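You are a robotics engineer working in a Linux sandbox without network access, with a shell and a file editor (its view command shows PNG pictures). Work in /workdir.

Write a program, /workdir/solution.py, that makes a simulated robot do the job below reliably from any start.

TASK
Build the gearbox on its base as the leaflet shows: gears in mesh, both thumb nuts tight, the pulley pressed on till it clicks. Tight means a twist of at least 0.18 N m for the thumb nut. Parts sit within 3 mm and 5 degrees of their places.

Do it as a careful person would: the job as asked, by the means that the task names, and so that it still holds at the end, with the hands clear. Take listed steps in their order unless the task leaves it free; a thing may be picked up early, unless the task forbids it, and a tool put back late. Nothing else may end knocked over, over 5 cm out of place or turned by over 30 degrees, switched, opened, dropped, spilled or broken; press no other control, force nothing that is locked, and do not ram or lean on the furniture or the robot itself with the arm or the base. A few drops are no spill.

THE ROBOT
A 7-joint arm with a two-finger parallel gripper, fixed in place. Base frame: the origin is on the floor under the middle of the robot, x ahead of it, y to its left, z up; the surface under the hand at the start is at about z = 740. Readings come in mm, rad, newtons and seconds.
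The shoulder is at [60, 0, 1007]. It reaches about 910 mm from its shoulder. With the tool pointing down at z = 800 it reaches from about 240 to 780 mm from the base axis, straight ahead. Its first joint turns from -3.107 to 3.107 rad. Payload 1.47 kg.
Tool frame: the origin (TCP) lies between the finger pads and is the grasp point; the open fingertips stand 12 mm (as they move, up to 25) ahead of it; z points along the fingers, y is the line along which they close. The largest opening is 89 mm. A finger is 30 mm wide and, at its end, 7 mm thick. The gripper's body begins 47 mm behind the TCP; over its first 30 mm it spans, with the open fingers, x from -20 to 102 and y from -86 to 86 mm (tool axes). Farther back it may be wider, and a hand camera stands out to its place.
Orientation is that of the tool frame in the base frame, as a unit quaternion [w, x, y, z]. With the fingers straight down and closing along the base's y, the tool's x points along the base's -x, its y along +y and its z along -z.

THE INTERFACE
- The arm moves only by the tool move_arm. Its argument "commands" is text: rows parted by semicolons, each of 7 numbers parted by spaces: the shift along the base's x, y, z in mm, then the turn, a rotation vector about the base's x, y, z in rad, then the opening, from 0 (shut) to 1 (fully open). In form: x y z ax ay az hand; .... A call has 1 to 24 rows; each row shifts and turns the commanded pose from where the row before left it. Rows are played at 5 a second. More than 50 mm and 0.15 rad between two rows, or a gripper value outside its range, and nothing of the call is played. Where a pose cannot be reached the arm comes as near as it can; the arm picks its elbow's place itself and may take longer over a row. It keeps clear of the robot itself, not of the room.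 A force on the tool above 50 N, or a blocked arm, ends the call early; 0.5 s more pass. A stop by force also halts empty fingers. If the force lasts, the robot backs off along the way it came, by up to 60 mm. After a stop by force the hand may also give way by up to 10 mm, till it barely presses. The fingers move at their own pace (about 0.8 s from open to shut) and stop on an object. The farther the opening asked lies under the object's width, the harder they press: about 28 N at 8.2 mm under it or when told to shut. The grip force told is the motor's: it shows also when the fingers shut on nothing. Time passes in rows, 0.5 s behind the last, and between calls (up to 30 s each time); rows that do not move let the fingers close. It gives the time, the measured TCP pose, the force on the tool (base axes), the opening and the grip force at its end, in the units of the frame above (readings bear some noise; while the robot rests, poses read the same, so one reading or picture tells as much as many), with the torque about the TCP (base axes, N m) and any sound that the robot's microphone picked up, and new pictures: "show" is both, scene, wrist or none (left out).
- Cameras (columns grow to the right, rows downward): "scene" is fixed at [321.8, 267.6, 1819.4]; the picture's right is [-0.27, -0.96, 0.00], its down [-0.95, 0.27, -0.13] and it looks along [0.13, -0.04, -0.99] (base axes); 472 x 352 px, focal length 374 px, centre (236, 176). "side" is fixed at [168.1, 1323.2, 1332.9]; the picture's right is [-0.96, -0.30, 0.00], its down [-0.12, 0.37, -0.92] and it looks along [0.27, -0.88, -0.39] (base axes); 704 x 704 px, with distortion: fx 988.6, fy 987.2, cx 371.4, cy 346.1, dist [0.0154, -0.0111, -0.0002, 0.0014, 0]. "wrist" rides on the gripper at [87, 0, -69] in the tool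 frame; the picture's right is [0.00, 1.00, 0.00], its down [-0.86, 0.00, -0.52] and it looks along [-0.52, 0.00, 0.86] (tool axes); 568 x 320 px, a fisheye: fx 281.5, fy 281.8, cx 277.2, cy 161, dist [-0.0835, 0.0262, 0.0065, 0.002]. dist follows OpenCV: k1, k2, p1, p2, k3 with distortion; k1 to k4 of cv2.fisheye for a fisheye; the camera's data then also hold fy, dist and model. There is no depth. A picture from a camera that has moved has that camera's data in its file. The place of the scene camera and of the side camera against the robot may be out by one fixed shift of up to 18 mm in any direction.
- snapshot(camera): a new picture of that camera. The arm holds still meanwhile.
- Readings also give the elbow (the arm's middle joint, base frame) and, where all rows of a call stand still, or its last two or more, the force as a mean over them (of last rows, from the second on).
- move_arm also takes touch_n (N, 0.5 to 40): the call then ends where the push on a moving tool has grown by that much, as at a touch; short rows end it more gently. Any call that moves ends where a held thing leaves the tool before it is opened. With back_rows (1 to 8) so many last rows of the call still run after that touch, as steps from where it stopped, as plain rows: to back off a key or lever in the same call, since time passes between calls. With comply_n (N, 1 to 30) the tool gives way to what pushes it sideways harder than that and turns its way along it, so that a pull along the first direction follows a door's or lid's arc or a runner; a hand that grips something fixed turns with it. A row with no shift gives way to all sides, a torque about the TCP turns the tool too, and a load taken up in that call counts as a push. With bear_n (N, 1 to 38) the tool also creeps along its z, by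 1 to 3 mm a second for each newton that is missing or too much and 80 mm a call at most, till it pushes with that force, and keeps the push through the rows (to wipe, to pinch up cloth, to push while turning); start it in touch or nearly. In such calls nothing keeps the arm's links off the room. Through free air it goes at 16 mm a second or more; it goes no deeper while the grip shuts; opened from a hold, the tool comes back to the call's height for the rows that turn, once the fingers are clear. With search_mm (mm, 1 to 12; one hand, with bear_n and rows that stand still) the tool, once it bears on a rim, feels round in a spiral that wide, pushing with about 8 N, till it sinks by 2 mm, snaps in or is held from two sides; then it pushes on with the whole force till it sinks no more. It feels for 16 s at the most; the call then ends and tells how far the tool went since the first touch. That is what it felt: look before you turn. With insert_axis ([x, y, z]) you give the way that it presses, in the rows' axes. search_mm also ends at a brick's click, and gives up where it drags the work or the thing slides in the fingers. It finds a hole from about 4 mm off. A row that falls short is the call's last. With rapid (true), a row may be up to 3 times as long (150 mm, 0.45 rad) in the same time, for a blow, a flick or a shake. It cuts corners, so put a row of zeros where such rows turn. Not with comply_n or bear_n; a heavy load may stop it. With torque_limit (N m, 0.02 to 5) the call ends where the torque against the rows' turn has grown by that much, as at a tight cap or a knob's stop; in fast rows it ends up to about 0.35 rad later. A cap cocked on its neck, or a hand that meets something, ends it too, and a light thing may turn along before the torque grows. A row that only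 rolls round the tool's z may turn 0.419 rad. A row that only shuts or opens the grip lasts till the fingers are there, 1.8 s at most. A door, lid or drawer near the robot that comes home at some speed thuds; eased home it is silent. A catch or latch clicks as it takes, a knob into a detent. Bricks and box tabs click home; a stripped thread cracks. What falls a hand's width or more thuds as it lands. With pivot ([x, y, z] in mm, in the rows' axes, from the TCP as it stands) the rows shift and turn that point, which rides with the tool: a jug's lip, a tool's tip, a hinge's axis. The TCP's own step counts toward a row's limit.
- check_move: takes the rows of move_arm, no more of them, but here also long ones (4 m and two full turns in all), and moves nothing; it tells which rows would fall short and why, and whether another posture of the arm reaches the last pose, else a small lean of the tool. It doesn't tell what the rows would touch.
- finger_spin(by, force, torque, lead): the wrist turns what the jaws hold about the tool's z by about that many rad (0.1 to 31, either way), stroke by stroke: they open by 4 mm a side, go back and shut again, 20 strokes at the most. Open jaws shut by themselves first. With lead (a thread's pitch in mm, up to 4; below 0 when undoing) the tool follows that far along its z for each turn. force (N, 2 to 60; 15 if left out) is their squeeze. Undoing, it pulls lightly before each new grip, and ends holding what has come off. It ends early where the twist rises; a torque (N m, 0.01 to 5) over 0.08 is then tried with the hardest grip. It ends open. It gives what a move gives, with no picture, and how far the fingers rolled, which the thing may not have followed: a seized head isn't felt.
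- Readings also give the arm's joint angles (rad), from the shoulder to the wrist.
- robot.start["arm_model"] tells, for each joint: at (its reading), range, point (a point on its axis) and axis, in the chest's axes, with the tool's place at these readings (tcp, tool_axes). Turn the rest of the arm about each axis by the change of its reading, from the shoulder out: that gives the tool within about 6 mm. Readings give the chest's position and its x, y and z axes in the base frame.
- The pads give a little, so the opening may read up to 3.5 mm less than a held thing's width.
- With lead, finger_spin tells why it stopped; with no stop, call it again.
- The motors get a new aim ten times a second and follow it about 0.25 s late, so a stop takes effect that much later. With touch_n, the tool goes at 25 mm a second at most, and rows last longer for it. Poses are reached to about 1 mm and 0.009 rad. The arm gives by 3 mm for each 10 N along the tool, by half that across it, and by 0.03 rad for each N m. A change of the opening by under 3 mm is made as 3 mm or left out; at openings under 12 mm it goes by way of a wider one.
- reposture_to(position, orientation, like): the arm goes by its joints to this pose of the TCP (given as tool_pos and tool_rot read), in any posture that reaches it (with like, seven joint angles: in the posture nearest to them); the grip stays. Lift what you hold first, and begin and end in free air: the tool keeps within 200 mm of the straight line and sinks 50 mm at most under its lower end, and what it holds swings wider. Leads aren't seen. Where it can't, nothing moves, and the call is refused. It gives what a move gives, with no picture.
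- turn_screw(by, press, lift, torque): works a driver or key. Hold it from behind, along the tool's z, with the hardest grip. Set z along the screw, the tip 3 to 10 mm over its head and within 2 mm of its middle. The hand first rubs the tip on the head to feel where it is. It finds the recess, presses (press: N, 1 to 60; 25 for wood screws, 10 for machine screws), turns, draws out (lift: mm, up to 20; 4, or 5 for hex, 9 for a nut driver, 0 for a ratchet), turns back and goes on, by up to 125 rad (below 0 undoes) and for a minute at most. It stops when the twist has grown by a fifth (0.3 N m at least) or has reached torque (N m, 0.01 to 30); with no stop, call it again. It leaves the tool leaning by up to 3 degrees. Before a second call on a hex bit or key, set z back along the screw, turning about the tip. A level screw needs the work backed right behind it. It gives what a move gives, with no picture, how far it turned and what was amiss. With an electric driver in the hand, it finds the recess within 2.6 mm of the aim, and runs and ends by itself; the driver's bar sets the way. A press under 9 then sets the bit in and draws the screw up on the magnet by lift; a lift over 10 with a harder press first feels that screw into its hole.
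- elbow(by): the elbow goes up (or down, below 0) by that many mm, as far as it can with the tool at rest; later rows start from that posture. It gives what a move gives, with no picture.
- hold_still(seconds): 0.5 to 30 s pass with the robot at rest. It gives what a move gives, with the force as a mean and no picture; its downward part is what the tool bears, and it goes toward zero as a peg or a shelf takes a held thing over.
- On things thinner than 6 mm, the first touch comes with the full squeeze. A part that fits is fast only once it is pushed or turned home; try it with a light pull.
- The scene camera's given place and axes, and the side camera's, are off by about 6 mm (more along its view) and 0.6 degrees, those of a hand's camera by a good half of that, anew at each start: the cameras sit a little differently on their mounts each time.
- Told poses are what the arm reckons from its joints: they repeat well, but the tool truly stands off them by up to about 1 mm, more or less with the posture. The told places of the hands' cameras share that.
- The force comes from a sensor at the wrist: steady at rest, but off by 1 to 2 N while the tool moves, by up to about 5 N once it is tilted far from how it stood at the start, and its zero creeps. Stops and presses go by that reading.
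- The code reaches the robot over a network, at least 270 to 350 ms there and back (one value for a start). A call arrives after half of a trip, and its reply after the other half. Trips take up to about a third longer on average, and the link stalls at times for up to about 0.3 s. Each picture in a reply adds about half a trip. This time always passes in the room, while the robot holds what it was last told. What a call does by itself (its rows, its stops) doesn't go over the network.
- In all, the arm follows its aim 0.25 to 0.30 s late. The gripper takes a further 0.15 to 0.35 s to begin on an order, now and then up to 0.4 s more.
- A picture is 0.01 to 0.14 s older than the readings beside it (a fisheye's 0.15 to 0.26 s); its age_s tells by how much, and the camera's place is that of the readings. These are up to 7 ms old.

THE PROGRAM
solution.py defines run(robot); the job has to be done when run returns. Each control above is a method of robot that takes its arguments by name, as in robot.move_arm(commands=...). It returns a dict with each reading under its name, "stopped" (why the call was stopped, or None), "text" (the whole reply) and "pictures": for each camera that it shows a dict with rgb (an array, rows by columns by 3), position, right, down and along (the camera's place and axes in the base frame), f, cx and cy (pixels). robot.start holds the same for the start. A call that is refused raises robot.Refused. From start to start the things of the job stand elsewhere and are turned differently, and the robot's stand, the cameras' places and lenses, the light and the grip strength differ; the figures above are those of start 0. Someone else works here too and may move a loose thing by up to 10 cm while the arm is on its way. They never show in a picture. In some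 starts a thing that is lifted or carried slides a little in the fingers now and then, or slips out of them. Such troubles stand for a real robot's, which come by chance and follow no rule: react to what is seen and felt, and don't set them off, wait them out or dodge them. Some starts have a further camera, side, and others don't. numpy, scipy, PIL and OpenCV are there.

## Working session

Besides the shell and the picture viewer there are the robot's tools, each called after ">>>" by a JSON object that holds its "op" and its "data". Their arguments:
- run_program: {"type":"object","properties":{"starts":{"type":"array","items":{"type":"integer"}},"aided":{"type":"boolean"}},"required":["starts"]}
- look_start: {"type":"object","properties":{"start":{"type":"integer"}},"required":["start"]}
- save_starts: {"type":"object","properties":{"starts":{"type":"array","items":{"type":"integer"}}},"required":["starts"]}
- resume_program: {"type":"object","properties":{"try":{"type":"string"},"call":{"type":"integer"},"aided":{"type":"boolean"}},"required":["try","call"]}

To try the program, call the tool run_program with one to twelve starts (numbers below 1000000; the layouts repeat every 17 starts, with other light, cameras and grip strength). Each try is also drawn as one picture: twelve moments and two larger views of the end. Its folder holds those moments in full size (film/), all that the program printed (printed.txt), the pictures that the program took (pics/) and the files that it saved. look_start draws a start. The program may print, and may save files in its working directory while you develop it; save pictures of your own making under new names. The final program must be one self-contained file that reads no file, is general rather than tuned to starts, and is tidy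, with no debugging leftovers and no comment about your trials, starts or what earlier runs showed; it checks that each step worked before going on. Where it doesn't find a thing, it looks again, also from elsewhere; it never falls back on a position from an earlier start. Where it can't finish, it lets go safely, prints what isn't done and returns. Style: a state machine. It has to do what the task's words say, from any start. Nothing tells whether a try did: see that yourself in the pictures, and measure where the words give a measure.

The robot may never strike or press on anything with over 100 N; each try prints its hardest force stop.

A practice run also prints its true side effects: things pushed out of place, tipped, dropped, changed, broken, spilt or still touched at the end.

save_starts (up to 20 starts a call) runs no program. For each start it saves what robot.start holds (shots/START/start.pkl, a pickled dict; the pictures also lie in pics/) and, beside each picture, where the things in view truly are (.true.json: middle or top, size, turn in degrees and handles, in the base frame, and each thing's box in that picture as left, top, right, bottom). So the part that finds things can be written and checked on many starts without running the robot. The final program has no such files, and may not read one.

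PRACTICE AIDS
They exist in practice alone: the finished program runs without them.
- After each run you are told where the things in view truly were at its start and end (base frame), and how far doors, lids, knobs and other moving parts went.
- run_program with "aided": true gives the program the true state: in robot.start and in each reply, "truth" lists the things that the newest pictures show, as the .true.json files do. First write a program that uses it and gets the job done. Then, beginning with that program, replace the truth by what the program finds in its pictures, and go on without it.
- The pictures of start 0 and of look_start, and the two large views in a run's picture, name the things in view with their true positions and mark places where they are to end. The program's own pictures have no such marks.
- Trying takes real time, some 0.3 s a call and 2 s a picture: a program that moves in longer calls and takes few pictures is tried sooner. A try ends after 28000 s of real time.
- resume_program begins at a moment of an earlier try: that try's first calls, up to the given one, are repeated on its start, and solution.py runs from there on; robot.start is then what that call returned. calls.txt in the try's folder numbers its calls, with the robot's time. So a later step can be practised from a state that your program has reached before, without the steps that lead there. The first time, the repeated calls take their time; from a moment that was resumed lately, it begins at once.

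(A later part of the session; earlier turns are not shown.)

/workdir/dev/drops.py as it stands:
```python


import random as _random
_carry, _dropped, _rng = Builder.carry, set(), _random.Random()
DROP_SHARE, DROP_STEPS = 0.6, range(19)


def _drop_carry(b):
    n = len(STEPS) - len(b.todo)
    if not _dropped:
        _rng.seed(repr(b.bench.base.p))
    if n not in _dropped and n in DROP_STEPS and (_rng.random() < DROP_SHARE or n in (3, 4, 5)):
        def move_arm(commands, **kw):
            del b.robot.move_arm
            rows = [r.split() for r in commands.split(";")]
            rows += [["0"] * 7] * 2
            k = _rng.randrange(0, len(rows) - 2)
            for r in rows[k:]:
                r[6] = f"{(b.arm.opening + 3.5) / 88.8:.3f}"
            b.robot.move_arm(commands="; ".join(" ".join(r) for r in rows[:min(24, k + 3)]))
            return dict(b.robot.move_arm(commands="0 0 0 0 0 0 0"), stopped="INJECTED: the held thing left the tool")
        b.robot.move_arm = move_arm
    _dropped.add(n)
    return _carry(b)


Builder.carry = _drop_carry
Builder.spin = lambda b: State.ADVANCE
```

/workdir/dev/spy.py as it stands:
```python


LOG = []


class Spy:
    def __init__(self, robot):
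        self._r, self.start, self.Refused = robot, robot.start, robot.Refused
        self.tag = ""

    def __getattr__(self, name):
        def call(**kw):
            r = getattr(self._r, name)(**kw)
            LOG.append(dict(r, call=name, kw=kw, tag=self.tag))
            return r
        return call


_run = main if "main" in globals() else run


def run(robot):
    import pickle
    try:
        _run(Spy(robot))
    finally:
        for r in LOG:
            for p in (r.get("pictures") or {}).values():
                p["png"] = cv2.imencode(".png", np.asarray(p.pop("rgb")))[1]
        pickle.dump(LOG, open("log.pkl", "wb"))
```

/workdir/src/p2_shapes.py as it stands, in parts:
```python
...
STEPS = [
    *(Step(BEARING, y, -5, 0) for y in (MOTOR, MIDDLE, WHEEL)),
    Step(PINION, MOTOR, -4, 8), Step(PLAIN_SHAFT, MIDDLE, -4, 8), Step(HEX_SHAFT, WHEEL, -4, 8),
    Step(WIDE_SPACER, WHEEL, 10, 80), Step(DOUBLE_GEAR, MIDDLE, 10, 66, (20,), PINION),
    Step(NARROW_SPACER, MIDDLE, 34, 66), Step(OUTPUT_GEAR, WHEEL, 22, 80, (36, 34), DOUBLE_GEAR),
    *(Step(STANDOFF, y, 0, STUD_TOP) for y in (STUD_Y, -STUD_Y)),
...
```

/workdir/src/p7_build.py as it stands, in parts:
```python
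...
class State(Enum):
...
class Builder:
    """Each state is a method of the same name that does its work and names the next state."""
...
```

```bash
cd /workdir && cat > dev/shafts.py <<'EOF'


DROP_STEPS = (3, 4, 5)
_advance = Builder.advance
Builder.advance = lambda b: State.FINISH if _advance(b) and len(b.todo) <= len(STEPS) - 6 else State.CHOOSE
EOF
cat dev/build.sh; dev/build.sh dev/trace.py dev/drops.py dev/shafts.py; cat dev/odd.py; cat dev/trace.py | head -120
```

```text
#!/bin/bash
# build.sh final | [dev files]
cd /workdir
if [ "$1" == final ]; then cat src/p*.py > solution.py; else cat src/p*.py "$@" dev/spy.py > solution.py; fi
python3 -c "import ast;ast.parse(open('/workdir/solution.py').read())" && wc -l solution.py
date
2193 solution.py
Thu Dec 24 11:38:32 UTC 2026
import sys,glob,re
# odd.py run : only irregular trace lines
NORMAL={'choose':'MEASUR','measure':'APPROA','approach':'GRASP','grasp':'CARRY','carry':'ALIGN','align':'INSERT','insert':'RELEAS','release':'VERIFY','verify':'ADVANC','advance':'CHOOSE','calibrate':'SURVEY','finish':'END'}
for f in sorted(glob.glob('/workdir/runs/%03d_start%s/trace.txt'%(int(sys.argv[1]),sys.argv[2] if len(sys.argv)>2 else '*'))):
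    print('==',f.split('/')[-2])
    for l in open(f):
        l=re.sub(r' +',' ',l.strip()).replace('[ ','[');w=l.split()
        if len(w)>4 and w[1].startswith('#'):
            odd=NORMAL.get(w[3])!=w[4][2:] or '{' in l
            nums=lambda k:[float(x) for x in re.search(k+r' ?\[([^\]]*)\]',l).group(1).split()] if re.search(k+r' ?\[',l) else [0]
            if w[3]=='measure': odd|=' T0 ' not in l or 'False' in l or max(map(abs,nums('true')))>1.6
            if w[3]=='align': odd|=max(map(abs,nums('dheld')))>0 or max(map(abs,nums('true')))>1.8 or max(map(abs,nums('dbase')))>1.3
            if w[3]=='insert' and ' h ' in l:
                a,b=map(float,w[6].split('/'));odd|=a>b+1.5 or int(w[w.index('stops')+1])>2
                if 'MESH' in l and abs(a-36)<1: odd=False
            if w[3]=='verify':
                odd=w[4][2:] not in('ADVANC','SPIN','TIGHTE','PRESS') or 'views 0' not in l or float(w[7][1:])<.33
            if w[3]=='advance': odd=False
            if w[3]=='mesh': l=' '.join(w[1:4]+w[6:7])
            if w[3]=='spin': l=re.sub(r'12.566:[0-9.]*: ','+',l)
            if 'INJECTED' in l: continue
            if w[3] in('search','survey') and int(w[1][1:])>20: l=l[:l.index(']')+1]
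            l=l.split(' ',1)[1].replace('flange ','').replace('long ','').replace('dheld [0. 0. 0.] ','').replace('turn 0.0 ','')
            if not odd: continue
        print(l[:230])


import time as _time, os as _os, traceback as _tb
np.set_printoptions(precision=1, suppress=True, linewidth=250)
_out = open("trace.txt", "w", buffering=1)


def _truth(b, kind, near):
    T = [t for t in b.arm.reply.get("truth") or [] if t["name"] == kind.name]
    t = min(T, key=lambda t: norm(vec(*t["centre"]) - near)) if T else None
    return f" |true {vec(*t['centre']) - near} T{t['tilt']}" if t and norm(vec(*t["centre"]) - near) < 40 else ""


def _detail(b, name, before):
    a = b.arm
    if name == "calibrate" and b.bench:
        return f"base {b.bench.base.p} mount {a.mount.p - NOMINAL_MOUNT.p} J{vec(*a.reply['joint angles'])}"
    if name in ("survey", "search"):
        miss = b.bench.missing(b.kinds_due)
        return f"missing {[k.name for k in miss]} " + " ".join(f"{p.kind.name[:9]}:{p.score:.2f}" + (f"T{p.pose.tilt / DEG:.0f}" if p.pose.tilt > .03 else "") for p in b.bench.loose if p.score < .55 or p.pose.tilt > .03)
    if name in ("choose", "measure") and b.plan:
        p = b.plan
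        s = f"{p.part.kind.name} {p.part.centre - b.bench.base.p} T{p.part.pose.tilt / DEG:.0f} s{p.part.score:.2f}"
        if name == "choose":
            return s + f" J3 {a.reply['joint angles'][2]:.1f}"
        return s + f" c{p.cost:.1f} w{p.grip.width} sl{180 - p.grip.held.tilt / DEG:.0f} h{heading_of(p.pick.tool) / DEG:.0f} t{180 - p.pick.tool.tilt / DEG:.0f} o{p.pick.opening} {p.place.goal.final}" + _truth(b, p.part.kind, p.part.centre)
    if name == "approach":
        return f"shift {b.plan.pick.tool.p - before['pick']} " + " ".join(f"{p.score:.2f}/T{p.pose.tilt / DEG:.0f}/z{p.pose.p[2]:.1f}" for p in FITS[-2:])
    if name == "grasp":
        return f"opening {a.opening} F{a.force}"
    if name == "align" and b.grip:
        h, m = before["held"], b.kind.middle
        return (f"dheld {b.grip.held.out(m) - h.out(m)} dbase {b.bench.base.p - before['base']}/{BASEFITS[-1]:.2f} turn {b.turn / DEG:.1f} "
                + " ".join(f"{a.pose.into(p.centre) - h.out(m)}{math.asin(np.cross(h.axis, p.pose.axis @ a.pose.R)[1]) / DEG:.0f}/{p.score:.2f}" for p in FITS[:2])
                + _truth(b, b.kind, (a.pose @ b.grip.held).out(m)))
    if name in ("insert", "hop", "mesh") and b.grip:
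        return f"h {b.height():.1f}/{b.step.seat + b.place.drop:.1f} F{a.force - b.tare} off{b.offset} turn {b.turn / DEG:.1f} stops {sum(bool(r['stopped']) for r in LOG[before['n']:])}"
    if name in ("verify", "inspect"):
        p = best_of(FITS)
        return f"z {b.bench.base.into(p.pose.p)[2] - b.step.seat:.1f} s{p.score:.2f} views {sum(bool(r['pictures']) for r in LOG[before['n']:])}" + _truth(b, b.step.kind, b.bench.base.out((0, b.step.y, b.step.seat + b.step.kind.middle[2])))
    if name == "spin":
        return " ".join(f"{r['fingers rolled']}:{r['tool_pos'][2]}:{(r['stopped'] or '')[:40]}" for r in LOG[before["n"]:] if r["call"] == "finger_spin")
    if name == "recover":
        return f"last {b.last_seen - b.bench.base.p if b.last_seen is not None else None}"
    if name == "tighten":
        return " ".join(str(r["torque"][2]) for r in LOG[before["n"]:][-30:])
    if name == "press":
        return " ".join(f"{r['kw'].get('bear_n')}:{r['tool_pos'][2]}:{r.get('heard')}" for r in LOG[before["n"]:])
    return ""


FITS = []
BASEFITS = []
_fit_pose = fit_pose


def fit_pose(shape, *a, **k):
    r = _fit_pose(shape, *a, **k)
    if isinstance(shape, Gearbox):
        BASEFITS.append(r[1])
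    return r


def _probe(b):
    arm = b.arm
    for step in STEPS[-3:-1]:
        b.todo = [step]
        b.robot.tag = "probe"
        b.terrain = b.bench.terrain()
        b.travel(b.over_seat(90, 28), grip=38)
        arm.move(b.over_seat(63.5, 28), rest=2)
        zero = arm.twist
        arm.move(grip=0)
        T = []
        for i in range(9):
            arm.move(arm.aim.moved(turn=UP * 6 * DEG))
            T.append(round(arm.twist - zero, 3))
        print("PROBE", T, file=_out)
        arm.move(grip=38)
        b.back_off()


_fit_part = fit_part


def fit_part(*a, **k):
    FITS.append(_fit_part(*a, **k))
    return FITS[-1]


def _wrap(name):
    f = getattr(Builder, name)

    def g(b):
        b.robot.tag = f"{len(STEPS) - len(b.todo)} {name}"
        FITS.clear()
        if (len(LOG) > 1000 or _os.path.exists("/workdir/STOP") or _os.path.exists("STOP")) and name != "finish":
            print("ABORT", file=_out)
            return State.FINISH
        before = dict(n=len(LOG), pick=b.plan and b.plan.pick.tool.p, held=b.grip and b.grip.held, base=b.bench and b.bench.base.p)
        head, t = f"{b.arm.reply['time']:5.0f} #{len(LOG):<4} {b.robot.tag:12}", _time.process_time()
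        SNAP.append(dict(n=len(LOG), name=name, step=len(STEPS) - len(b.todo), mount=(b.arm.mount.p, b.arm.mount.R), wood=b.wood,
                         base=b.bench and (b.bench.base.p, b.bench.base.R), held=b.grip and (b.grip.held.p, b.grip.held.R),
                         part=b.plan and (b.kind.name, b.plan.part.pose.p, b.plan.part.pose.R),
                         loose=b.bench and [(p.kind.name, p.pose.p, p.pose.R) for p in b.bench.loose]))
        try:
            r = f(b)
        except Exception as e:
            print(head, "EXC", repr(e), b.arm.reply["stopped"], b.arm.force, b.arm.opening, file=_out)
            raise
        odd = {str(x.get("heard")) for x in LOG[before["n"]:] if x.get("heard")} | {x["stopped"][:90] for x in LOG[before["n"]:] if x.get("stopped") and "as was asked" not in x["stopped"] and "twist" not in x["stopped"]}
        t = _time.process_time() - t
        try:
            d = _detail(b, name, before)
        except Exception as e:
            d = repr(e)
        print(head, "->" + r.name[:6], d, odd or "", f"cpu{t:.0f}" if t > 3 else "", file=_out)
        return r
    setattr(Builder, name, g)
```

>>> {"op": "run_program", "data": {"starts": [174,185,186,177,178,179,181,182], "aided": true}}

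```text
start 174: the program ran to its end; ended at 529 s after 166 calls; force stops 0; side effects: none; picture: runs/028_start174/film.png
truly, at the start (base frame, mm): flange bearing middle [482.0, 550.0, 746.0], turned 29.0 degrees; flange bearing middle [539.0, 537.0, 746.0], turned -43.0 degrees; flange bearing middle [652.0, 550.0, 746.0], turned -106.0 degrees; flange bearing middle [518.0, 420.0, 757.0], turned -90.0 degrees; flange bearing middle [456.0, 434.0, 757.0], turned -33.0 degrees; flange bearing middle [581.0, 354.0, 757.0], turned -134.0 degrees; pinion shaft middle [642.0, 480.0, 791.0], turned -90.0 degrees; plain shaft middle [642.0, 420.0, 787.0], turned -90.0 degrees; hex shaft middle [642.0, 360.0, 794.0], turned -90.0 degrees; double gear middle [480.0, -32.0, 763.0], turned -90.0 degrees; wide spacer middle [629.0, -204.0, 746.0], turned -40.0 degrees; output gear middle [466.0, -210.0, 752.0], turned 26.0 degrees; narrow spacer middle [642.0, -104.0, 757.0], turned -90.0 degrees; long standoff middle [642.0, -8.0, 775.0], turned -90.0 degrees; long standoff middle [456.0, 51.0, 747.0], turned 1.0 degrees; bearing plate middle [570.0, -80.0, 764.0], turned -90.0 degrees
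truly, at the end (base frame, mm): flange bearing middle [482.0, 550.0, 746.0], turned 29.0 degrees; flange bearing middle [539.0, 537.0, 746.0], turned -43.0 degrees; flange bearing middle [652.0, 550.0, 746.0], turned -106.0 degrees; flange bearing middle [585.0, 209.0, 764.0], turned -90.0 degrees; flange bearing middle [585.0, 132.0, 764.0], turned -33.0 degrees; flange bearing middle [585.0, 170.0, 764.0], turned -94.0 degrees; pinion shaft middle [585.0, 209.0, 797.0], turned -75.0 degrees; plain shaft middle [585.0, 171.0, 793.0], turned -91.0 degrees; hex shaft middle [585.0, 131.0, 800.0], turned -122.0 degrees; double gear middle [480.0, -32.0, 763.0], turned -90.0 degrees; wide spacer middle [629.0, -204.0, 746.0], turned -40.0 degrees; output gear middle [466.0, -210.0, 752.0], turned 26.0 degrees; narrow spacer middle [642.0, -104.0, 757.0], turned -90.0 degrees; long standoff middle [642.0, -8.0, 775.0], turned -90.0 degrees; long standoff middle [456.0, 51.0, 747.0], turned 1.0 degrees; bearing plate middle [570.0, -80.0, 764.0], turned -90.0 degrees
Not done: wide spacer not fitted, double gear not fitted, narrow spacer not fitted, output gear not fitted, long standoff not fitted, long standoff not fitted, bearing plate not fitted, flange bearing not fitted, flange bearing not fitted, flange bearing not fitted, thumb nut not fitted, thumb nut not fitted, pulley not fitted

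start 185: the program ran to its end; ended at 529 s after 160 calls; force stops 0; side effects: none; picture: runs/028_start185/film.png
truly, at the start (base frame, mm): flange bearing middle [407.0, 350.0, 757.0], turned -7.0 degrees; flange bearing middle [425.0, 241.0, 757.0], turned -93.0 degrees; flange bearing middle [463.0, 338.0, 757.0], turned 96.0 degrees; flange bearing middle [420.0, 454.0, 746.0], turned -32.0 degrees; flange bearing middle [518.0, 242.0, 757.0], turned 60.0 degrees; flange bearing middle [468.0, 260.0, 757.0], turned -90.0 degrees; pinion shaft middle [484.0, 429.0, 779.0], turned 133.0 degrees; plain shaft middle [592.0, 320.0, 787.0], turned -90.0 degrees; hex shaft middle [592.0, 260.0, 794.0], turned -90.0 degrees; double gear middle [437.0, -120.0, 763.0], turned -85.0 degrees; wide spacer middle [397.0, -239.0, 757.0], turned 130.0 degrees; output gear middle [645.0, -289.0, 752.0], turned 151.0 degrees; narrow spacer middle [604.0, -179.0, 757.0], turned -85.0 degrees; long standoff middle [596.0, -83.0, 775.0], turned -85.0 degrees; long standoff middle [600.0, -131.0, 775.0], turned -85.0 degrees; bearing plate middle [530.0, -160.0, 764.0], turned -85.0 degrees
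truly, at the end (base frame, mm): flange bearing middle [407.0, 350.0, 757.0], turned -7.0 degrees; flange bearing middle [425.0, 241.0, 757.0], turned -93.0 degrees; flange bearing middle [535.0, 70.0, 764.0], turned 94.0 degrees; flange bearing middle [535.0, 109.0, 764.0], turned -51.0 degrees; flange bearing middle [535.0, 32.0, 764.0], turned 60.0 degrees; flange bearing middle [468.0, 260.0, 757.0], turned -90.0 degrees; pinion shaft middle [535.0, 109.0, 797.0], turned 131.0 degrees; plain shaft middle [535.0, 70.0, 793.0], turned -96.0 degrees; hex shaft middle [535.0, 32.0, 800.0], turned 23.0 degrees; double gear middle [437.0, -120.0, 763.0], turned -85.0 degrees; wide spacer middle [397.0, -239.0, 757.0], turned 130.0 degrees; output gear middle [645.0, -289.0, 752.0], turned 151.0 degrees; narrow spacer middle [604.0, -179.0, 757.0], turned -85.0 degrees; long standoff middle [596.0, -83.0, 775.0], turned -85.0 degrees; long standoff middle [600.0, -131.0, 775.0], turned -85.0 degrees; bearing plate middle [530.0, -160.0, 764.0], turned -85.0 degrees
Not done: wide spacer not fitted, double gear not fitted, narrow spacer not fitted, output gear not fitted, long standoff not fitted, long standoff not fitted, bearing plate not fitted, flange bearing not fitted, flange bearing not fitted, flange bearing not fitted, thumb nut not fitted, thumb nut not fitted, pulley not fitted

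start 186: the program ran to its end; ended at 2002 s after 710 calls; force stops 0; side effects: none; picture: runs/028_start186/film.png
truly, at the start (base frame, mm): flange bearing middle [500.0, 228.0, 757.0], turned 149.0 degrees; flange bearing middle [418.0, 280.0, 757.0], turned -90.0 degrees; flange bearing middle [366.0, 254.0, 757.0], turned -7.0 degrees; flange bearing middle [414.0, 203.0, 757.0], turned -173.0 degrees; flange bearing middle [360.0, 160.0, 757.0], turned -90.0 degrees; flange bearing middle [460.0, 289.0, 757.0], turned -88.0 degrees; pinion shaft middle [463.0, 331.0, 779.0], turned 1.0 degrees; plain shaft middle [542.0, 220.0, 787.0], turned -90.0 degrees; hex shaft middle [542.0, 160.0, 794.0], turned -90.0 degrees; double gear middle [369.0, -246.0, 763.0], turned -47.0 degrees; wide spacer middle [584.0, -340.0, 749.0], turned -89.0 degrees; output gear middle [466.0, -436.0, 752.0], turned -146.0 degrees; narrow spacer middle [543.0, -224.0, 757.0], turned -39.0 degrees; long standoff middle [524.0, -188.0, 775.0], turned 150.0 degrees; long standoff middle [542.0, -256.0, 775.0], turned -90.0 degrees; bearing plate middle [470.0, -280.0, 764.0], turned -90.0 degrees
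truly, at the end (base frame, mm): flange bearing middle [487.0, -92.0, 768.0], turned -134.0 degrees; flange bearing middle [485.0, -19.0, 764.0], turned -35.0 degrees; flange bearing middle [366.0, 254.0, 757.0], turned -7.0 degrees; flange bearing middle [414.0, 203.0, 757.0], turned -173.0 degrees; flange bearing middle [360.0, 160.0, 757.0], turned -90.0 degrees; flange bearing middle [485.0, -58.0, 764.0], turned -86.0 degrees; pinion shaft middle [466.0, -149.0, 769.0], turned -170.0 degrees; plain shaft middle [468.0, -172.0, 779.0], turned -20.0 degrees; hex shaft middle [542.0, 160.0, 794.0], turned -90.0 degrees; double gear middle [369.0, -246.0, 763.0], turned -47.0 degrees; wide spacer middle [584.0, -340.0, 749.0], turned -89.0 degrees; output gear middle [466.0, -436.0, 752.0], turned -146.0 degrees; narrow spacer middle [543.0, -224.0, 757.0], turned -39.0 degrees; long standoff middle [524.0, -188.0, 775.0], turned 150.0 degrees; long standoff middle [542.0, -256.0, 775.0], turned -90.0 degrees; bearing plate middle [470.0, -281.0, 764.0], turned -91.0 degrees
Not done: plain shaft not fitted, hex shaft not fitted, wide spacer not fitted, double gear not fitted, narrow spacer not fitted, output gear not fitted, long standoff not fitted, long standoff not fitted, bearing plate not fitted, flange bearing not fitted, flange bearing not fitted, flange bearing not fitted, thumb nut not fitted, thumb nut not fitted, pulley not fitted

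start 177: the program ran to its end; ended at 675 s after 211 calls; force stops 0; side effects: none; picture: runs/028_start177/film.png
truly, at the start (base frame, mm): flange bearing middle [518.0, 348.0, 746.0], turned -72.0 degrees; flange bearing middle [586.0, 346.0, 746.0], turned -94.0 degrees; flange bearing middle [546.0, 227.0, 757.0], turned -116.0 degrees; flange bearing middle [634.0, 344.0, 746.0], turned 59.0 degrees; flange bearing middle [602.0, 225.0, 757.0], turned -19.0 degrees; flange bearing middle [515.0, 292.0, 757.0], turned -126.0 degrees; pinion shaft middle [701.0, 121.0, 790.0], turned 75.0 degrees; plain shaft middle [692.0, 220.0, 787.0], turned -90.0 degrees; hex shaft middle [692.0, 160.0, 794.0], turned -90.0 degrees; double gear middle [506.0, -226.0, 763.0], turned -68.0 degrees; wide spacer middle [587.0, -417.0, 746.0], turned -157.0 degrees; output gear middle [704.0, -416.0, 752.0], turned -65.0 degrees; narrow spacer middle [671.0, -309.0, 757.0], turned 20.0 degrees; long standoff middle [703.0, -215.0, 775.0], turned -173.0 degrees; long standoff middle [692.0, -256.0, 775.0], turned -90.0 degrees; bearing plate middle [620.0, -280.0, 764.0], turned -90.0 degrees
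truly, at the end (base frame, mm): flange bearing middle [635.0, -30.0, 764.0], turned -71.0 degrees; flange bearing middle [586.0, 346.0, 746.0], turned -94.0 degrees; flange bearing middle [635.0, 9.0, 764.0], turned -115.0 degrees; flange bearing middle [634.0, 344.0, 746.0], turned 59.0 degrees; flange bearing middle [635.0, -68.0, 764.0], turned -19.0 degrees; flange bearing middle [515.0, 292.0, 757.0], turned -126.0 degrees; pinion shaft middle [635.0, 9.0, 797.0], turned 95.0 degrees; plain shaft middle [635.0, -30.0, 793.0], turned -125.0 degrees; hex shaft middle [635.0, -68.0, 800.0], turned -89.0 degrees; double gear middle [506.0, -226.0, 763.0], turned -68.0 degrees; wide spacer middle [587.0, -417.0, 746.0], turned -157.0 degrees; output gear middle [704.0, -416.0, 752.0], turned -65.0 degrees; narrow spacer middle [671.0, -309.0, 757.0], turned 20.0 degrees; long standoff middle [703.0, -215.0, 775.0], turned -173.0 degrees; long standoff middle [692.0, -256.0, 775.0], turned -90.0 degrees; bearing plate middle [620.0, -280.0, 764.0], turned -90.0 degrees
Not done: wide spacer not fitted, double gear not fitted, narrow spacer not fitted, output gear not fitted, long standoff not fitted, long standoff not fitted, bearing plate not fitted, flange bearing not fitted, flange bearing not fitted, flange bearing not fitted, thumb nut not fitted, thumb nut not fitted, pulley not fitted

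start 178: the program ran to its end; ended at 586 s after 180 calls; force stops 0; side effects: none; picture: runs/028_start178/film.png
truly, at the start (base frame, mm): flange bearing middle [638.0, 238.0, 757.0], turned -137.0 degrees; flange bearing middle [588.0, 257.0, 757.0], turned -176.0 degrees; flange bearing middle [642.0, 329.0, 757.0], turned -94.0 degrees; flange bearing middle [576.0, 163.0, 752.0], turned 47.0 degrees; flange bearing middle [526.0, 247.0, 757.0], turned -96.0 degrees; flange bearing middle [518.0, 295.0, 757.0], turned 164.0 degrees; pinion shaft middle [692.0, 330.0, 791.0], turned -90.0 degrees; plain shaft middle [692.0, 270.0, 787.0], turned -90.0 degrees; hex shaft middle [692.0, 210.0, 794.0], turned -90.0 degrees; double gear middle [520.0, -137.0, 763.0], turned -127.0 degrees; wide spacer middle [714.0, -355.0, 746.0], turned -6.0 degrees; output gear middle [597.0, -383.0, 752.0], turned 44.0 degrees; narrow spacer middle [672.0, -141.0, 757.0], turned -104.0 degrees; long standoff middle [514.0, -236.0, 775.0], turned -175.0 degrees; long standoff middle [680.0, -195.0, 775.0], turned -93.0 degrees; bearing plate middle [607.0, -216.0, 764.0], turned -93.0 degrees
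truly, at the end (base frame, mm): flange bearing middle [635.0, 20.0, 764.0], turned -68.0 degrees; flange bearing middle [635.0, -18.0, 764.0], turned -176.0 degrees; flange bearing middle [635.0, 59.0, 764.0], turned -23.0 degrees; flange bearing middle [576.0, 163.0, 752.0], turned 47.0 degrees; flange bearing middle [526.0, 247.0, 757.0], turned -96.0 degrees; flange bearing middle [518.0, 295.0, 757.0], turned 164.0 degrees; pinion shaft middle [635.0, 59.0, 797.0], turned -54.0 degrees; plain shaft middle [635.0, 20.0, 793.0], turned -89.0 degrees; hex shaft middle [635.0, -18.0, 800.0], turned 146.0 degrees; double gear middle [520.0, -137.0, 763.0], turned -127.0 degrees; wide spacer middle [714.0, -355.0, 746.0], turned -6.0 degrees; output gear middle [597.0, -383.0, 752.0], turned 44.0 degrees; narrow spacer middle [672.0, -141.0, 757.0], turned -104.0 degrees; long standoff middle [514.0, -236.0, 775.0], turned -175.0 degrees; long standoff middle [680.0, -195.0, 775.0], turned -93.0 degrees; bearing plate middle [607.0, -216.0, 764.0], turned -93.0 degrees
Not done: wide spacer not fitted, double gear not fitted, narrow spacer not fitted, output gear not fitted, long standoff not fitted, long standoff not fitted, bearing plate not fitted, flange bearing not fitted, flange bearing not fitted, flange bearing not fitted, thumb nut not fitted, thumb nut not fitted, pulley not fitted

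start 179: the program ran to its end; ended at 506 s after 162 calls; force stops 0; side effects: none; picture: runs/028_start179/film.png
truly, at the start (base frame, mm): flange bearing middle [473.0, 397.0, 746.0], turned -160.0 degrees; flange bearing middle [413.0, 251.0, 757.0], turned 152.0 degrees; flange bearing middle [407.0, 353.0, 757.0], turned 94.0 degrees; flange bearing middle [470.0, 266.0, 757.0], turned -89.0 degrees; flange bearing middle [596.0, 380.0, 749.0], turned -89.0 degrees; flange bearing middle [475.0, 171.0, 757.0], turned 165.0 degrees; pinion shaft middle [529.0, 374.0, 779.0], turned 97.0 degrees; plain shaft middle [594.0, 268.0, 787.0], turned -89.0 degrees; hex shaft middle [595.0, 208.0, 794.0], turned -89.0 degrees; double gear middle [430.0, -182.0, 763.0], turned -90.0 degrees; wide spacer middle [438.0, -328.0, 757.0], turned -86.0 degrees; output gear middle [576.0, -371.0, 752.0], turned -175.0 degrees; narrow spacer middle [592.0, -272.0, 757.0], turned -21.0 degrees; long standoff middle [578.0, -135.0, 775.0], turned 160.0 degrees; long standoff middle [592.0, -206.0, 775.0], turned -90.0 degrees; bearing plate middle [520.0, -230.0, 764.0], turned -90.0 degrees
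truly, at the end (base frame, mm): flange bearing middle [535.0, 59.0, 764.0], turned -180.0 degrees; flange bearing middle [413.0, 251.0, 757.0], turned 152.0 degrees; flange bearing middle [535.0, -18.0, 764.0], turned 94.0 degrees; flange bearing middle [535.0, 20.0, 764.0], turned -89.0 degrees; flange bearing middle [596.0, 380.0, 749.0], turned -89.0 degrees; flange bearing middle [475.0, 171.0, 757.0], turned 165.0 degrees; pinion shaft middle [535.0, 58.0, 797.0], turned 101.0 degrees; plain shaft middle [535.0, 20.0, 793.0], turned -81.0 degrees; hex shaft middle [535.0, -18.0, 800.0], turned 60.0 degrees; double gear middle [430.0, -182.0, 763.0], turned -90.0 degrees; wide spacer middle [438.0, -328.0, 757.0], turned -86.0 degrees; output gear middle [576.0, -371.0, 752.0], turned -175.0 degrees; narrow spacer middle [592.0, -272.0, 757.0], turned -21.0 degrees; long standoff middle [578.0, -135.0, 775.0], turned 160.0 degrees; long standoff middle [592.0, -206.0, 775.0], turned -90.0 degrees; bearing plate middle [520.0, -230.0, 764.0], turned -90.0 degrees
Not done: wide spacer not fitted, double gear not fitted, narrow spacer not fitted, output gear not fitted, long standoff not fitted, long standoff not fitted, bearing plate not fitted, flange bearing not fitted, flange bearing not fitted, flange bearing not fitted, thumb nut not fitted, thumb nut not fitted, pulley not fitted

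start 181: the program ran to its end; ended at 846 s after 251 calls; force stops 0; side effects: none; picture: runs/028_start181/film.png
truly, at the start (base frame, mm): flange bearing middle [564.0, 402.0, 746.0], turned 171.0 degrees; flange bearing middle [470.0, 196.0, 757.0], turned 117.0 degrees; flange bearing middle [552.0, 330.0, 757.0], turned 47.0 degrees; flange bearing middle [632.0, 400.0, 746.0], turned 78.0 degrees; flange bearing middle [560.0, 279.0, 757.0], turned 3.0 degrees; flange bearing middle [509.0, 259.0, 757.0], turned -91.0 degrees; pinion shaft middle [576.0, 322.0, 767.0], turned -69.0 degrees; plain shaft middle [642.0, 270.0, 787.0], turned -90.0 degrees; hex shaft middle [642.0, 210.0, 794.0], turned -90.0 degrees; double gear middle [434.0, -251.0, 763.0], turned -30.0 degrees; wide spacer middle [674.0, -334.0, 746.0], turned 51.0 degrees; output gear middle [444.0, -347.0, 758.0], turned 98.0 degrees; narrow spacer middle [621.0, -252.0, 757.0], turned -91.0 degrees; long standoff middle [623.0, -156.0, 775.0], turned -91.0 degrees; long standoff middle [622.0, -204.0, 775.0], turned -91.0 degrees; bearing plate middle [550.0, -226.0, 764.0], turned -91.0 degrees
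truly, at the end (base frame, mm): flange bearing middle [589.0, -5.0, 764.0], turned 169.0 degrees; flange bearing middle [470.0, 196.0, 757.0], turned 117.0 degrees; flange bearing middle [552.0, 330.0, 757.0], turned 47.0 degrees; flange bearing middle [632.0, 400.0, 746.0], turned 78.0 degrees; flange bearing middle [593.0, 72.0, 764.0], turned -9.0 degrees; flange bearing middle [591.0, 34.0, 764.0], turned -97.0 degrees; pinion shaft middle [593.0, 72.0, 797.0], turned 51.0 degrees; plain shaft middle [591.0, 34.0, 793.0], turned -17.0 degrees; hex shaft middle [589.0, -5.0, 800.0], turned 180.0 degrees; double gear middle [434.0, -251.0, 763.0], turned -30.0 degrees; wide spacer middle [674.0, -334.0, 746.0], turned 51.0 degrees; output gear middle [444.0, -347.0, 758.0], turned 98.0 degrees; narrow spacer middle [621.0, -252.0, 757.0], turned -91.0 degrees; long standoff middle [623.0, -156.0, 775.0], turned -91.0 degrees; long standoff middle [622.0, -204.0, 775.0], turned -91.0 degrees; bearing plate middle [550.0, -226.0, 764.0], turned -91.0 degrees
Not done: wide spacer not fitted, double gear not fitted, narrow spacer not fitted, output gear not fitted, long standoff not fitted, long standoff not fitted, bearing plate not fitted, flange bearing not fitted, flange bearing not fitted, flange bearing not fitted, thumb nut not fitted, thumb nut not fitted, pulley not fitted

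start 182: the program ran to its end; ended at 602 s after 182 calls; force stops 0; side effects: none; picture: runs/028_start182/film.png
truly, at the start (base frame, mm): flange bearing middle [657.0, 316.0, 757.0], turned -90.0 degrees; flange bearing middle [514.0, 396.0, 746.0], turned -136.0 degrees; flange bearing middle [516.0, 267.0, 757.0], turned -92.0 degrees; flange bearing middle [591.0, 322.0, 757.0], turned -43.0 degrees; flange bearing middle [539.0, 160.0, 753.0], turned 1.0 degrees; flange bearing middle [573.0, 206.0, 757.0], turned -92.0 degrees; pinion shaft middle [574.0, 371.0, 779.0], turned 93.0 degrees; plain shaft middle [698.0, 262.0, 787.0], turned -92.0 degrees; hex shaft middle [697.0, 202.0, 794.0], turned -92.0 degrees; double gear middle [513.0, -162.0, 763.0], turned 124.0 degrees; wide spacer middle [630.0, -367.0, 746.0], turned 80.0 degrees; output gear middle [489.0, -287.0, 763.0], turned 95.0 degrees; narrow spacer middle [571.0, -239.0, 757.0], turned -85.0 degrees; long standoff middle [692.0, -132.0, 775.0], turned -118.0 degrees; long standoff middle [692.0, -206.0, 775.0], turned -90.0 degrees; bearing plate middle [620.0, -230.0, 764.0], turned -90.0 degrees
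truly, at the end (base frame, mm): flange bearing middle [635.0, 59.0, 764.0], turned 0.0 degrees; flange bearing middle [514.0, 396.0, 746.0], turned -136.0 degrees; flange bearing middle [516.0, 267.0, 757.0], turned -92.0 degrees; flange bearing middle [635.0, -18.0, 764.0], turned -43.0 degrees; flange bearing middle [539.0, 160.0, 753.0], turned 2.0 degrees; flange bearing middle [635.0, 20.0, 764.0], turned -92.0 degrees; pinion shaft middle [635.0, 58.0, 797.0], turned 90.0 degrees; plain shaft middle [635.0, 21.0, 793.0], turned -100.0 degrees; hex shaft middle [635.0, -18.0, 800.0], turned -59.0 degrees; double gear middle [513.0, -162.0, 763.0], turned 124.0 degrees; wide spacer middle [630.0, -367.0, 746.0], turned 80.0 degrees; output gear middle [489.0, -287.0, 763.0], turned 95.0 degrees; narrow spacer middle [571.0, -239.0, 757.0], turned -85.0 degrees; long standoff middle [692.0, -132.0, 775.0], turned -118.0 degrees; long standoff middle [692.0, -206.0, 775.0], turned -90.0 degrees; bearing plate middle [620.0, -230.0, 764.0], turned -90.0 degrees
Not done: wide spacer not fitted, double gear not fitted, narrow spacer not fitted, output gear not fitted, long standoff not fitted, long standoff not fitted, bearing plate not fitted, flange bearing not fitted, flange bearing not fitted, flange bearing not fitted, thumb nut not fitted, thumb nut not fitted, pulley not fitted
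```

```bash
cd /workdir; python3 dev/odd.py 28 186 | grep -v " hop \| press \| mesh " | cut -c1-200 | awk '/insert ->HOP/{c++; if(c>2) next} !/insert ->HOP/{c=0} {print}' | head -70; python3 dev/odd.py 28 181 | grep -v " hop \| press \| mesh " | cut -c1-200| awk '/insert ->HOP/{c++; if(c>2) next} !/insert ->HOP/{c=0} {print}'
```

```text
== 028_start186
#15 0 survey ->CHOOSE missing [] wide spac:0.65T90 plain sha:0.54 cpu30
#82 3 recover ->INSPEC last [0.4 38.4 116.6]
#86 3 inspect ->SEARCH z -3.7 s0.18 views 3 cpu5
#89 3 search ->CHOOSE missing []
#96 3 measure ->APPROA pinion shaft [-14.2 153.4 -6.2] T84 s0.58 c8.8 w8 sl45 h-62 t39 o14.0 True |true [0.2 0. 2. ] T81 cpu10
#118 4 recover ->INSPEC last [0.1 0.9 123.8]
#122 4 inspect ->SEARCH z -0.6 s0.58 views 3 cpu4
#125 4 search ->CHOOSE missing []
#132 4 measure ->APPROA plain shaft [-3.6 -38.6 23.6] T14 s0.65 c1.1 w8 sl10 h-5 t5 o18.0 True cpu4
#135 4 grasp ->SEARCH opening 88.4 F[-0.4 0.1 0. ]
#140 4 search ->CHOOSE missing []
#149 4 measure ->APPROA plain shaft [4.3 -38.4 22.6] T15 s0.55 c0.9 w8 sl0 h38 t15 o18.0 True cpu3
#154 4 grasp ->SEARCH opening 88.4 F[0.1 0.4 -0.1]
#159 4 search ->CHOOSE missing []
#166 4 measure ->APPROA plain shaft [-4.6 -38.5 26.9] T14 s0.56 c1.5 w8 sl10 h-43 t9 o18.0 True cpu3
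#170 4 grasp ->SEARCH opening 88.7 F[-0.7 -0.2 -0.1]
#175 4 search ->CHOOSE missing []
#182 4 measure ->APPROA plain shaft [-0.2 -80.5 28.8] T1 s0.54 c7.2 w8 sl10 h88 t10 o14.0 True |true [-8.3 -2. -23. ] T100 cpu5
#190 4 carry EXC Dropped() stopped in row 5: the held thing left the tool; the commanded pose is now the measured one [-0.1 0.4 0. ] 0.0
#191 4 recover ->SEARCH last [1.7 -64.7 114.4]
#195 4 search ->CHOOSE missing []
#205 4 grasp ->SEARCH opening 88.7 F[0.1 -0.1 -0.2]
#209 4 search ->CHOOSE missing []
#216 4 measure ->APPROA plain shaft [-15.7 -128. 5.6] T93 s0.72 c9.3 w8 sl45 h98 t48 o14.0 True |true [0. 0.4 2.2] T88 cpu6
#225 4 align ->INSERT dbase [0.4 -0.5 0. ]/0.25 [-0. -0.3 0.9]0/0.35 [-0. -0.2 1.1]0/0.35 |true [-0.5 -2.4 -1.1] T5
#225 4 insert ->HOP h 23.4/-4.0 F[0.4 -0.2 -3.5] off[0. 0. 0.] stops 1
#226 4 insert ->HOP h 24.4/-4.0 F[0.7 -0.1 -4.2] off[0.3 1.9 0. ] stops 4
#268 4 recover ->SET_DO last [-15.4 -128.2 5.6]
#270 4 set_down ->CHOOSE
#276 4 measure ->APPROA plain shaft [-16.5 -127.6 5.6] T93 s0.70 c9.3 w8 sl45 h99 t48 o14.0 True |true [0.6 1.1 2.2] T88 cpu6
#285 4 insert ->HOP h 23.0/-4.0 F[1. -0.7 -4.3] off[0.7 -0.3 0. ] stops 5
#290 4 insert ->HOP h 23.2/-4.0 F[1.1 -0.3 -5. ] off[0.8 1.3 0. ] stops 5
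#338 4 recover ->SET_DO last [-15.9 -127.7 5.6]
#340 4 set_down ->CHOOSE
#346 4 measure ->APPROA plain shaft [-15.1 -127. 5.6] T93 s0.71 c10.2 w8 sl45 h99 t48 o14.0 True |true [0.5 0.3 2.2] T88 cpu5
#355 4 align ->INSERT dbase [0.1 -0.1 0. ]/0.31 [0. -0.1 0.3]0/0.39 [0. -0. 1.]0/0.40 |true [0.5 -2.5 -0.5] T5
#355 4 insert ->HOP h 23.7/-4.0 F[0.2 0.6 -4.7] off[0.1 0.2 0. ] stops 2
#357 4 insert ->HOP h 24.8/-4.0 F[0.4 0.9 -4.1] off[0.1 2.2 0. ] stops 4
#419 4 recover ->SET_DO last [-14.8 -126.9 5.5]
#421 4 set_down ->CHOOSE
#427 4 measure ->APPROA plain shaft [-16.4 -127.4 5.6] T93 s0.73 c9.7 w8 sl45 h99 t48 o14.0 True |true [0.8 0.5 2.2] T88 cpu7
#436 4 align ->INSERT dbase [0.1 0.4 0. ]/0.31 [0. -1.1 -0.4]0/0.25 [-0. -0.2 1.3]0/0.19 |true [-0.2 -2.4 -0.9] T5
#436 4 insert ->HOP h 24.0/-4.0 F[0.9 -0.1 -3.7] off[0.8 0.6 0. ] stops 5
#441 4 insert ->HOP h 24.2/-4.0 F[1. 0.8 -4.2] off[1. 2.5 0. ] stops 5
#511 4 recover ->SET_DO last [-16.3 -127.7 5.8]
#513 4 set_down ->CHOOSE
#519 4 measure ->APPROA plain shaft [-17.2 -140.6 15.8] T107 s0.72 c9.0 w8 sl45 h95 t62 o18.0 True |true [0.4 0.2 -1.1] T104 cpu7
#528 4 insert ->HOP h 8.0/-4.0 F[-0.2 -0.2 0.3] off[0. -0.1 0. ] stops 2
#530 4 insert ->HOP h 7.6/-4.0 F[0. 0.1 0.7] off[0. 1.7 0. ] stops 2
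#558 4 recover ->SET_DO last [-18.6 -126.2 19.6]
#560 4 set_down ->CHOOSE
#566 4 measure ->APPROA plain shaft [-17.1 -141.1 18.1] T110 s0.66 c9.3 w8 sl45 h95 t65 o18.0 True |true [0.4 -0.1 -1.3] T108 cpu7
#575 4 insert ->HOP h 8.6/-4.0 F[-0.1 -0.2 0.5] off[0. 0. 0.] stops 2
#577 4 insert ->HOP h 8.6/-4.0 F[0.2 0.1 0.5] off[-0. 1.7 0. ] stops 2
#605 4 recover ->SET_DO last [-16.4 -139.5 20.3]
#607 4 set_down ->CHOOSE
#613 4 measure ->APPROA plain shaft [-16.8 -140.8 17.3] T109 s0.61 c9.3 w8 sl45 h95 t64 o18.0 True |true [0.2 -0.4 -0.5] T109 cpu6
#622 4 insert ->HOP h 8.1/-4.0 F[-0.1 -0.1 0.5] off[-0. 0. 0.] stops 2
#624 4 insert ->HOP h 8.0/-4.0 F[-0.5 -0.2 0.5] off[-0. 1.7 0. ] stops 2
#653 4 recover ->SET_DO last [-16.5 -143.2 20.4]
#655 4 set_down ->CHOOSE
#661 4 measure ->APPROA plain shaft [-16.9 -141.6 17.9] T110 s0.62 c9.4 w8 sl45 h96 t65 o18.0 True |true [0.2 -1.1 -1.2] T109 cpu6
#670 4 insert ->HOP h 7.8/-4.0 F[-0.3 -0.2 0.5] off[-0. -0.1 0. ] stops 2
#672 4 insert ->HOP h 7.6/-4.0 F[0. -0.1 0.9] off[-0. 1.7 0. ] stops 2
#700 4 recover ->SET_DO last [-16.5 -142.1 17.9]
#702 4 set_down ->CHOOSE
#706 4 choose ->FINISH plain shaft [-16.8 -142.8 17.2] T109 s0.36 J3 0.3
END 710 calls [] 15 left
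== 028_start181
#15 0 survey ->CHOOSE missing [] output ge:0.86T13 be:0.48 thumb nut:0.63T47 pinion sh:0.54T85 cpu44
#69 3 measure ->APPROA pinion shaft [-9.3 301.8 3.1] T87 s0.55 c9.6 w27.4 sl45 h5 t43 o37.4 True |true [0.4 0.1 2. ] T85 cpu9
#78 3 recover ->INSPEC last [0.3 38. 88.8]
#83 3 inspect ->ADVANC z 0.8 s0.82 views 3 |true [-0. 0.7 0.2] T0 cpu6
#94 4 recover ->SEARCH last [13. 54.9 124.6]
#98 4 search ->CHOOSE missing []
#105 4 measure ->APPROA plain shaft [0.1 79.7 28.7] T179 s0.53 c27.6 w8 sl135 h-69 t45 o12.0 False cpu7
#114 4 carry EXC Dropped() stopped in row 4: the held thing left the tool; the commanded pose is now the measured one [-0.1 0.9 -2. ] 0.0
#115 4 recover ->SEARCH last [1.2 78.9 116.5]
#119 4 search ->CHOOSE missing []
#128 4 measure ->APPROA plain shaft [2.7 -22.5 24.7] T28 s0.53 c1.1 w8 sl10 h67 t18 o18.0 True
#132 4 grasp ->SEARCH opening 88.8 F[-0.7 0.8 -1.5]
#137 4 search ->CHOOSE missing []
#144 4 measure ->SEARCH plain shaft [19.5 134. 30.1] T11 s0.54 c0.6 w8 sl0 h33 t11 o18.0 True cpu6
#147 4 search ->CHOOSE missing []
#154 4 measure ->APPROA pulley [-0. 150.6 -3.3] T0 s0.71 c6.9 w32 sl0 h50 t0 o42.0 False
#160 4 carry ->SET_DO
#161 4 set_down ->CHOOSE
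#167 4 measure ->APPROA plain shaft [-9.4 130.5 -16. ] T93 s0.95 c24.7 w70 sl90 h84 t10 o74.0 False |true [0.7 0.3 0.2] T93 cpu8
#174 4 carry ->SET_DO
#175 4 set_down ->CHOOSE
#181 4 measure ->APPROA plain shaft [-120.9 -35.2 -16. ] T93 s0.90 c11.5 w8 sl45 h-98 t48 o18.0 True |true [-0.1 -0.3 0.2] T93 cpu7
#202 5 recover ->INSPEC last [-2.3 -38.1 123.5]
#206 5 inspect ->SEARCH z -0.2 s0.33 views 3 cpu6
#209 5 search ->CHOOSE missing []
#216 5 measure ->APPROA hex shaft [113.6 -124.7 -15.2] T94 s0.47 c19.4 w8 sl90 h-175 t11 o18.0 False |true [0.3 -0.2 0.4] T94 cpu8
#225 5 carry ->SET_DO
#227 5 set_down ->CHOOSE
#233 5 measure ->APPROA hex shaft [-118.1 -41.2 -15.2] T94 s0.57 c11.1 w11.0 sl45 h-99 t49 o21.0 True |true [0.2 -0. 0.4] T94 cpu8
#242 5 insert ->RELEAS h -3.6/-4.0 F[-2.1 -2.1 3.4] off[-0.6 0. 0. ] stops 3
#249 5 verify ->ADVANC z 0.4 s0.26 views 0 |true [-0.1 -0.4 0.2] T0
END 251 calls [] 13 left
```

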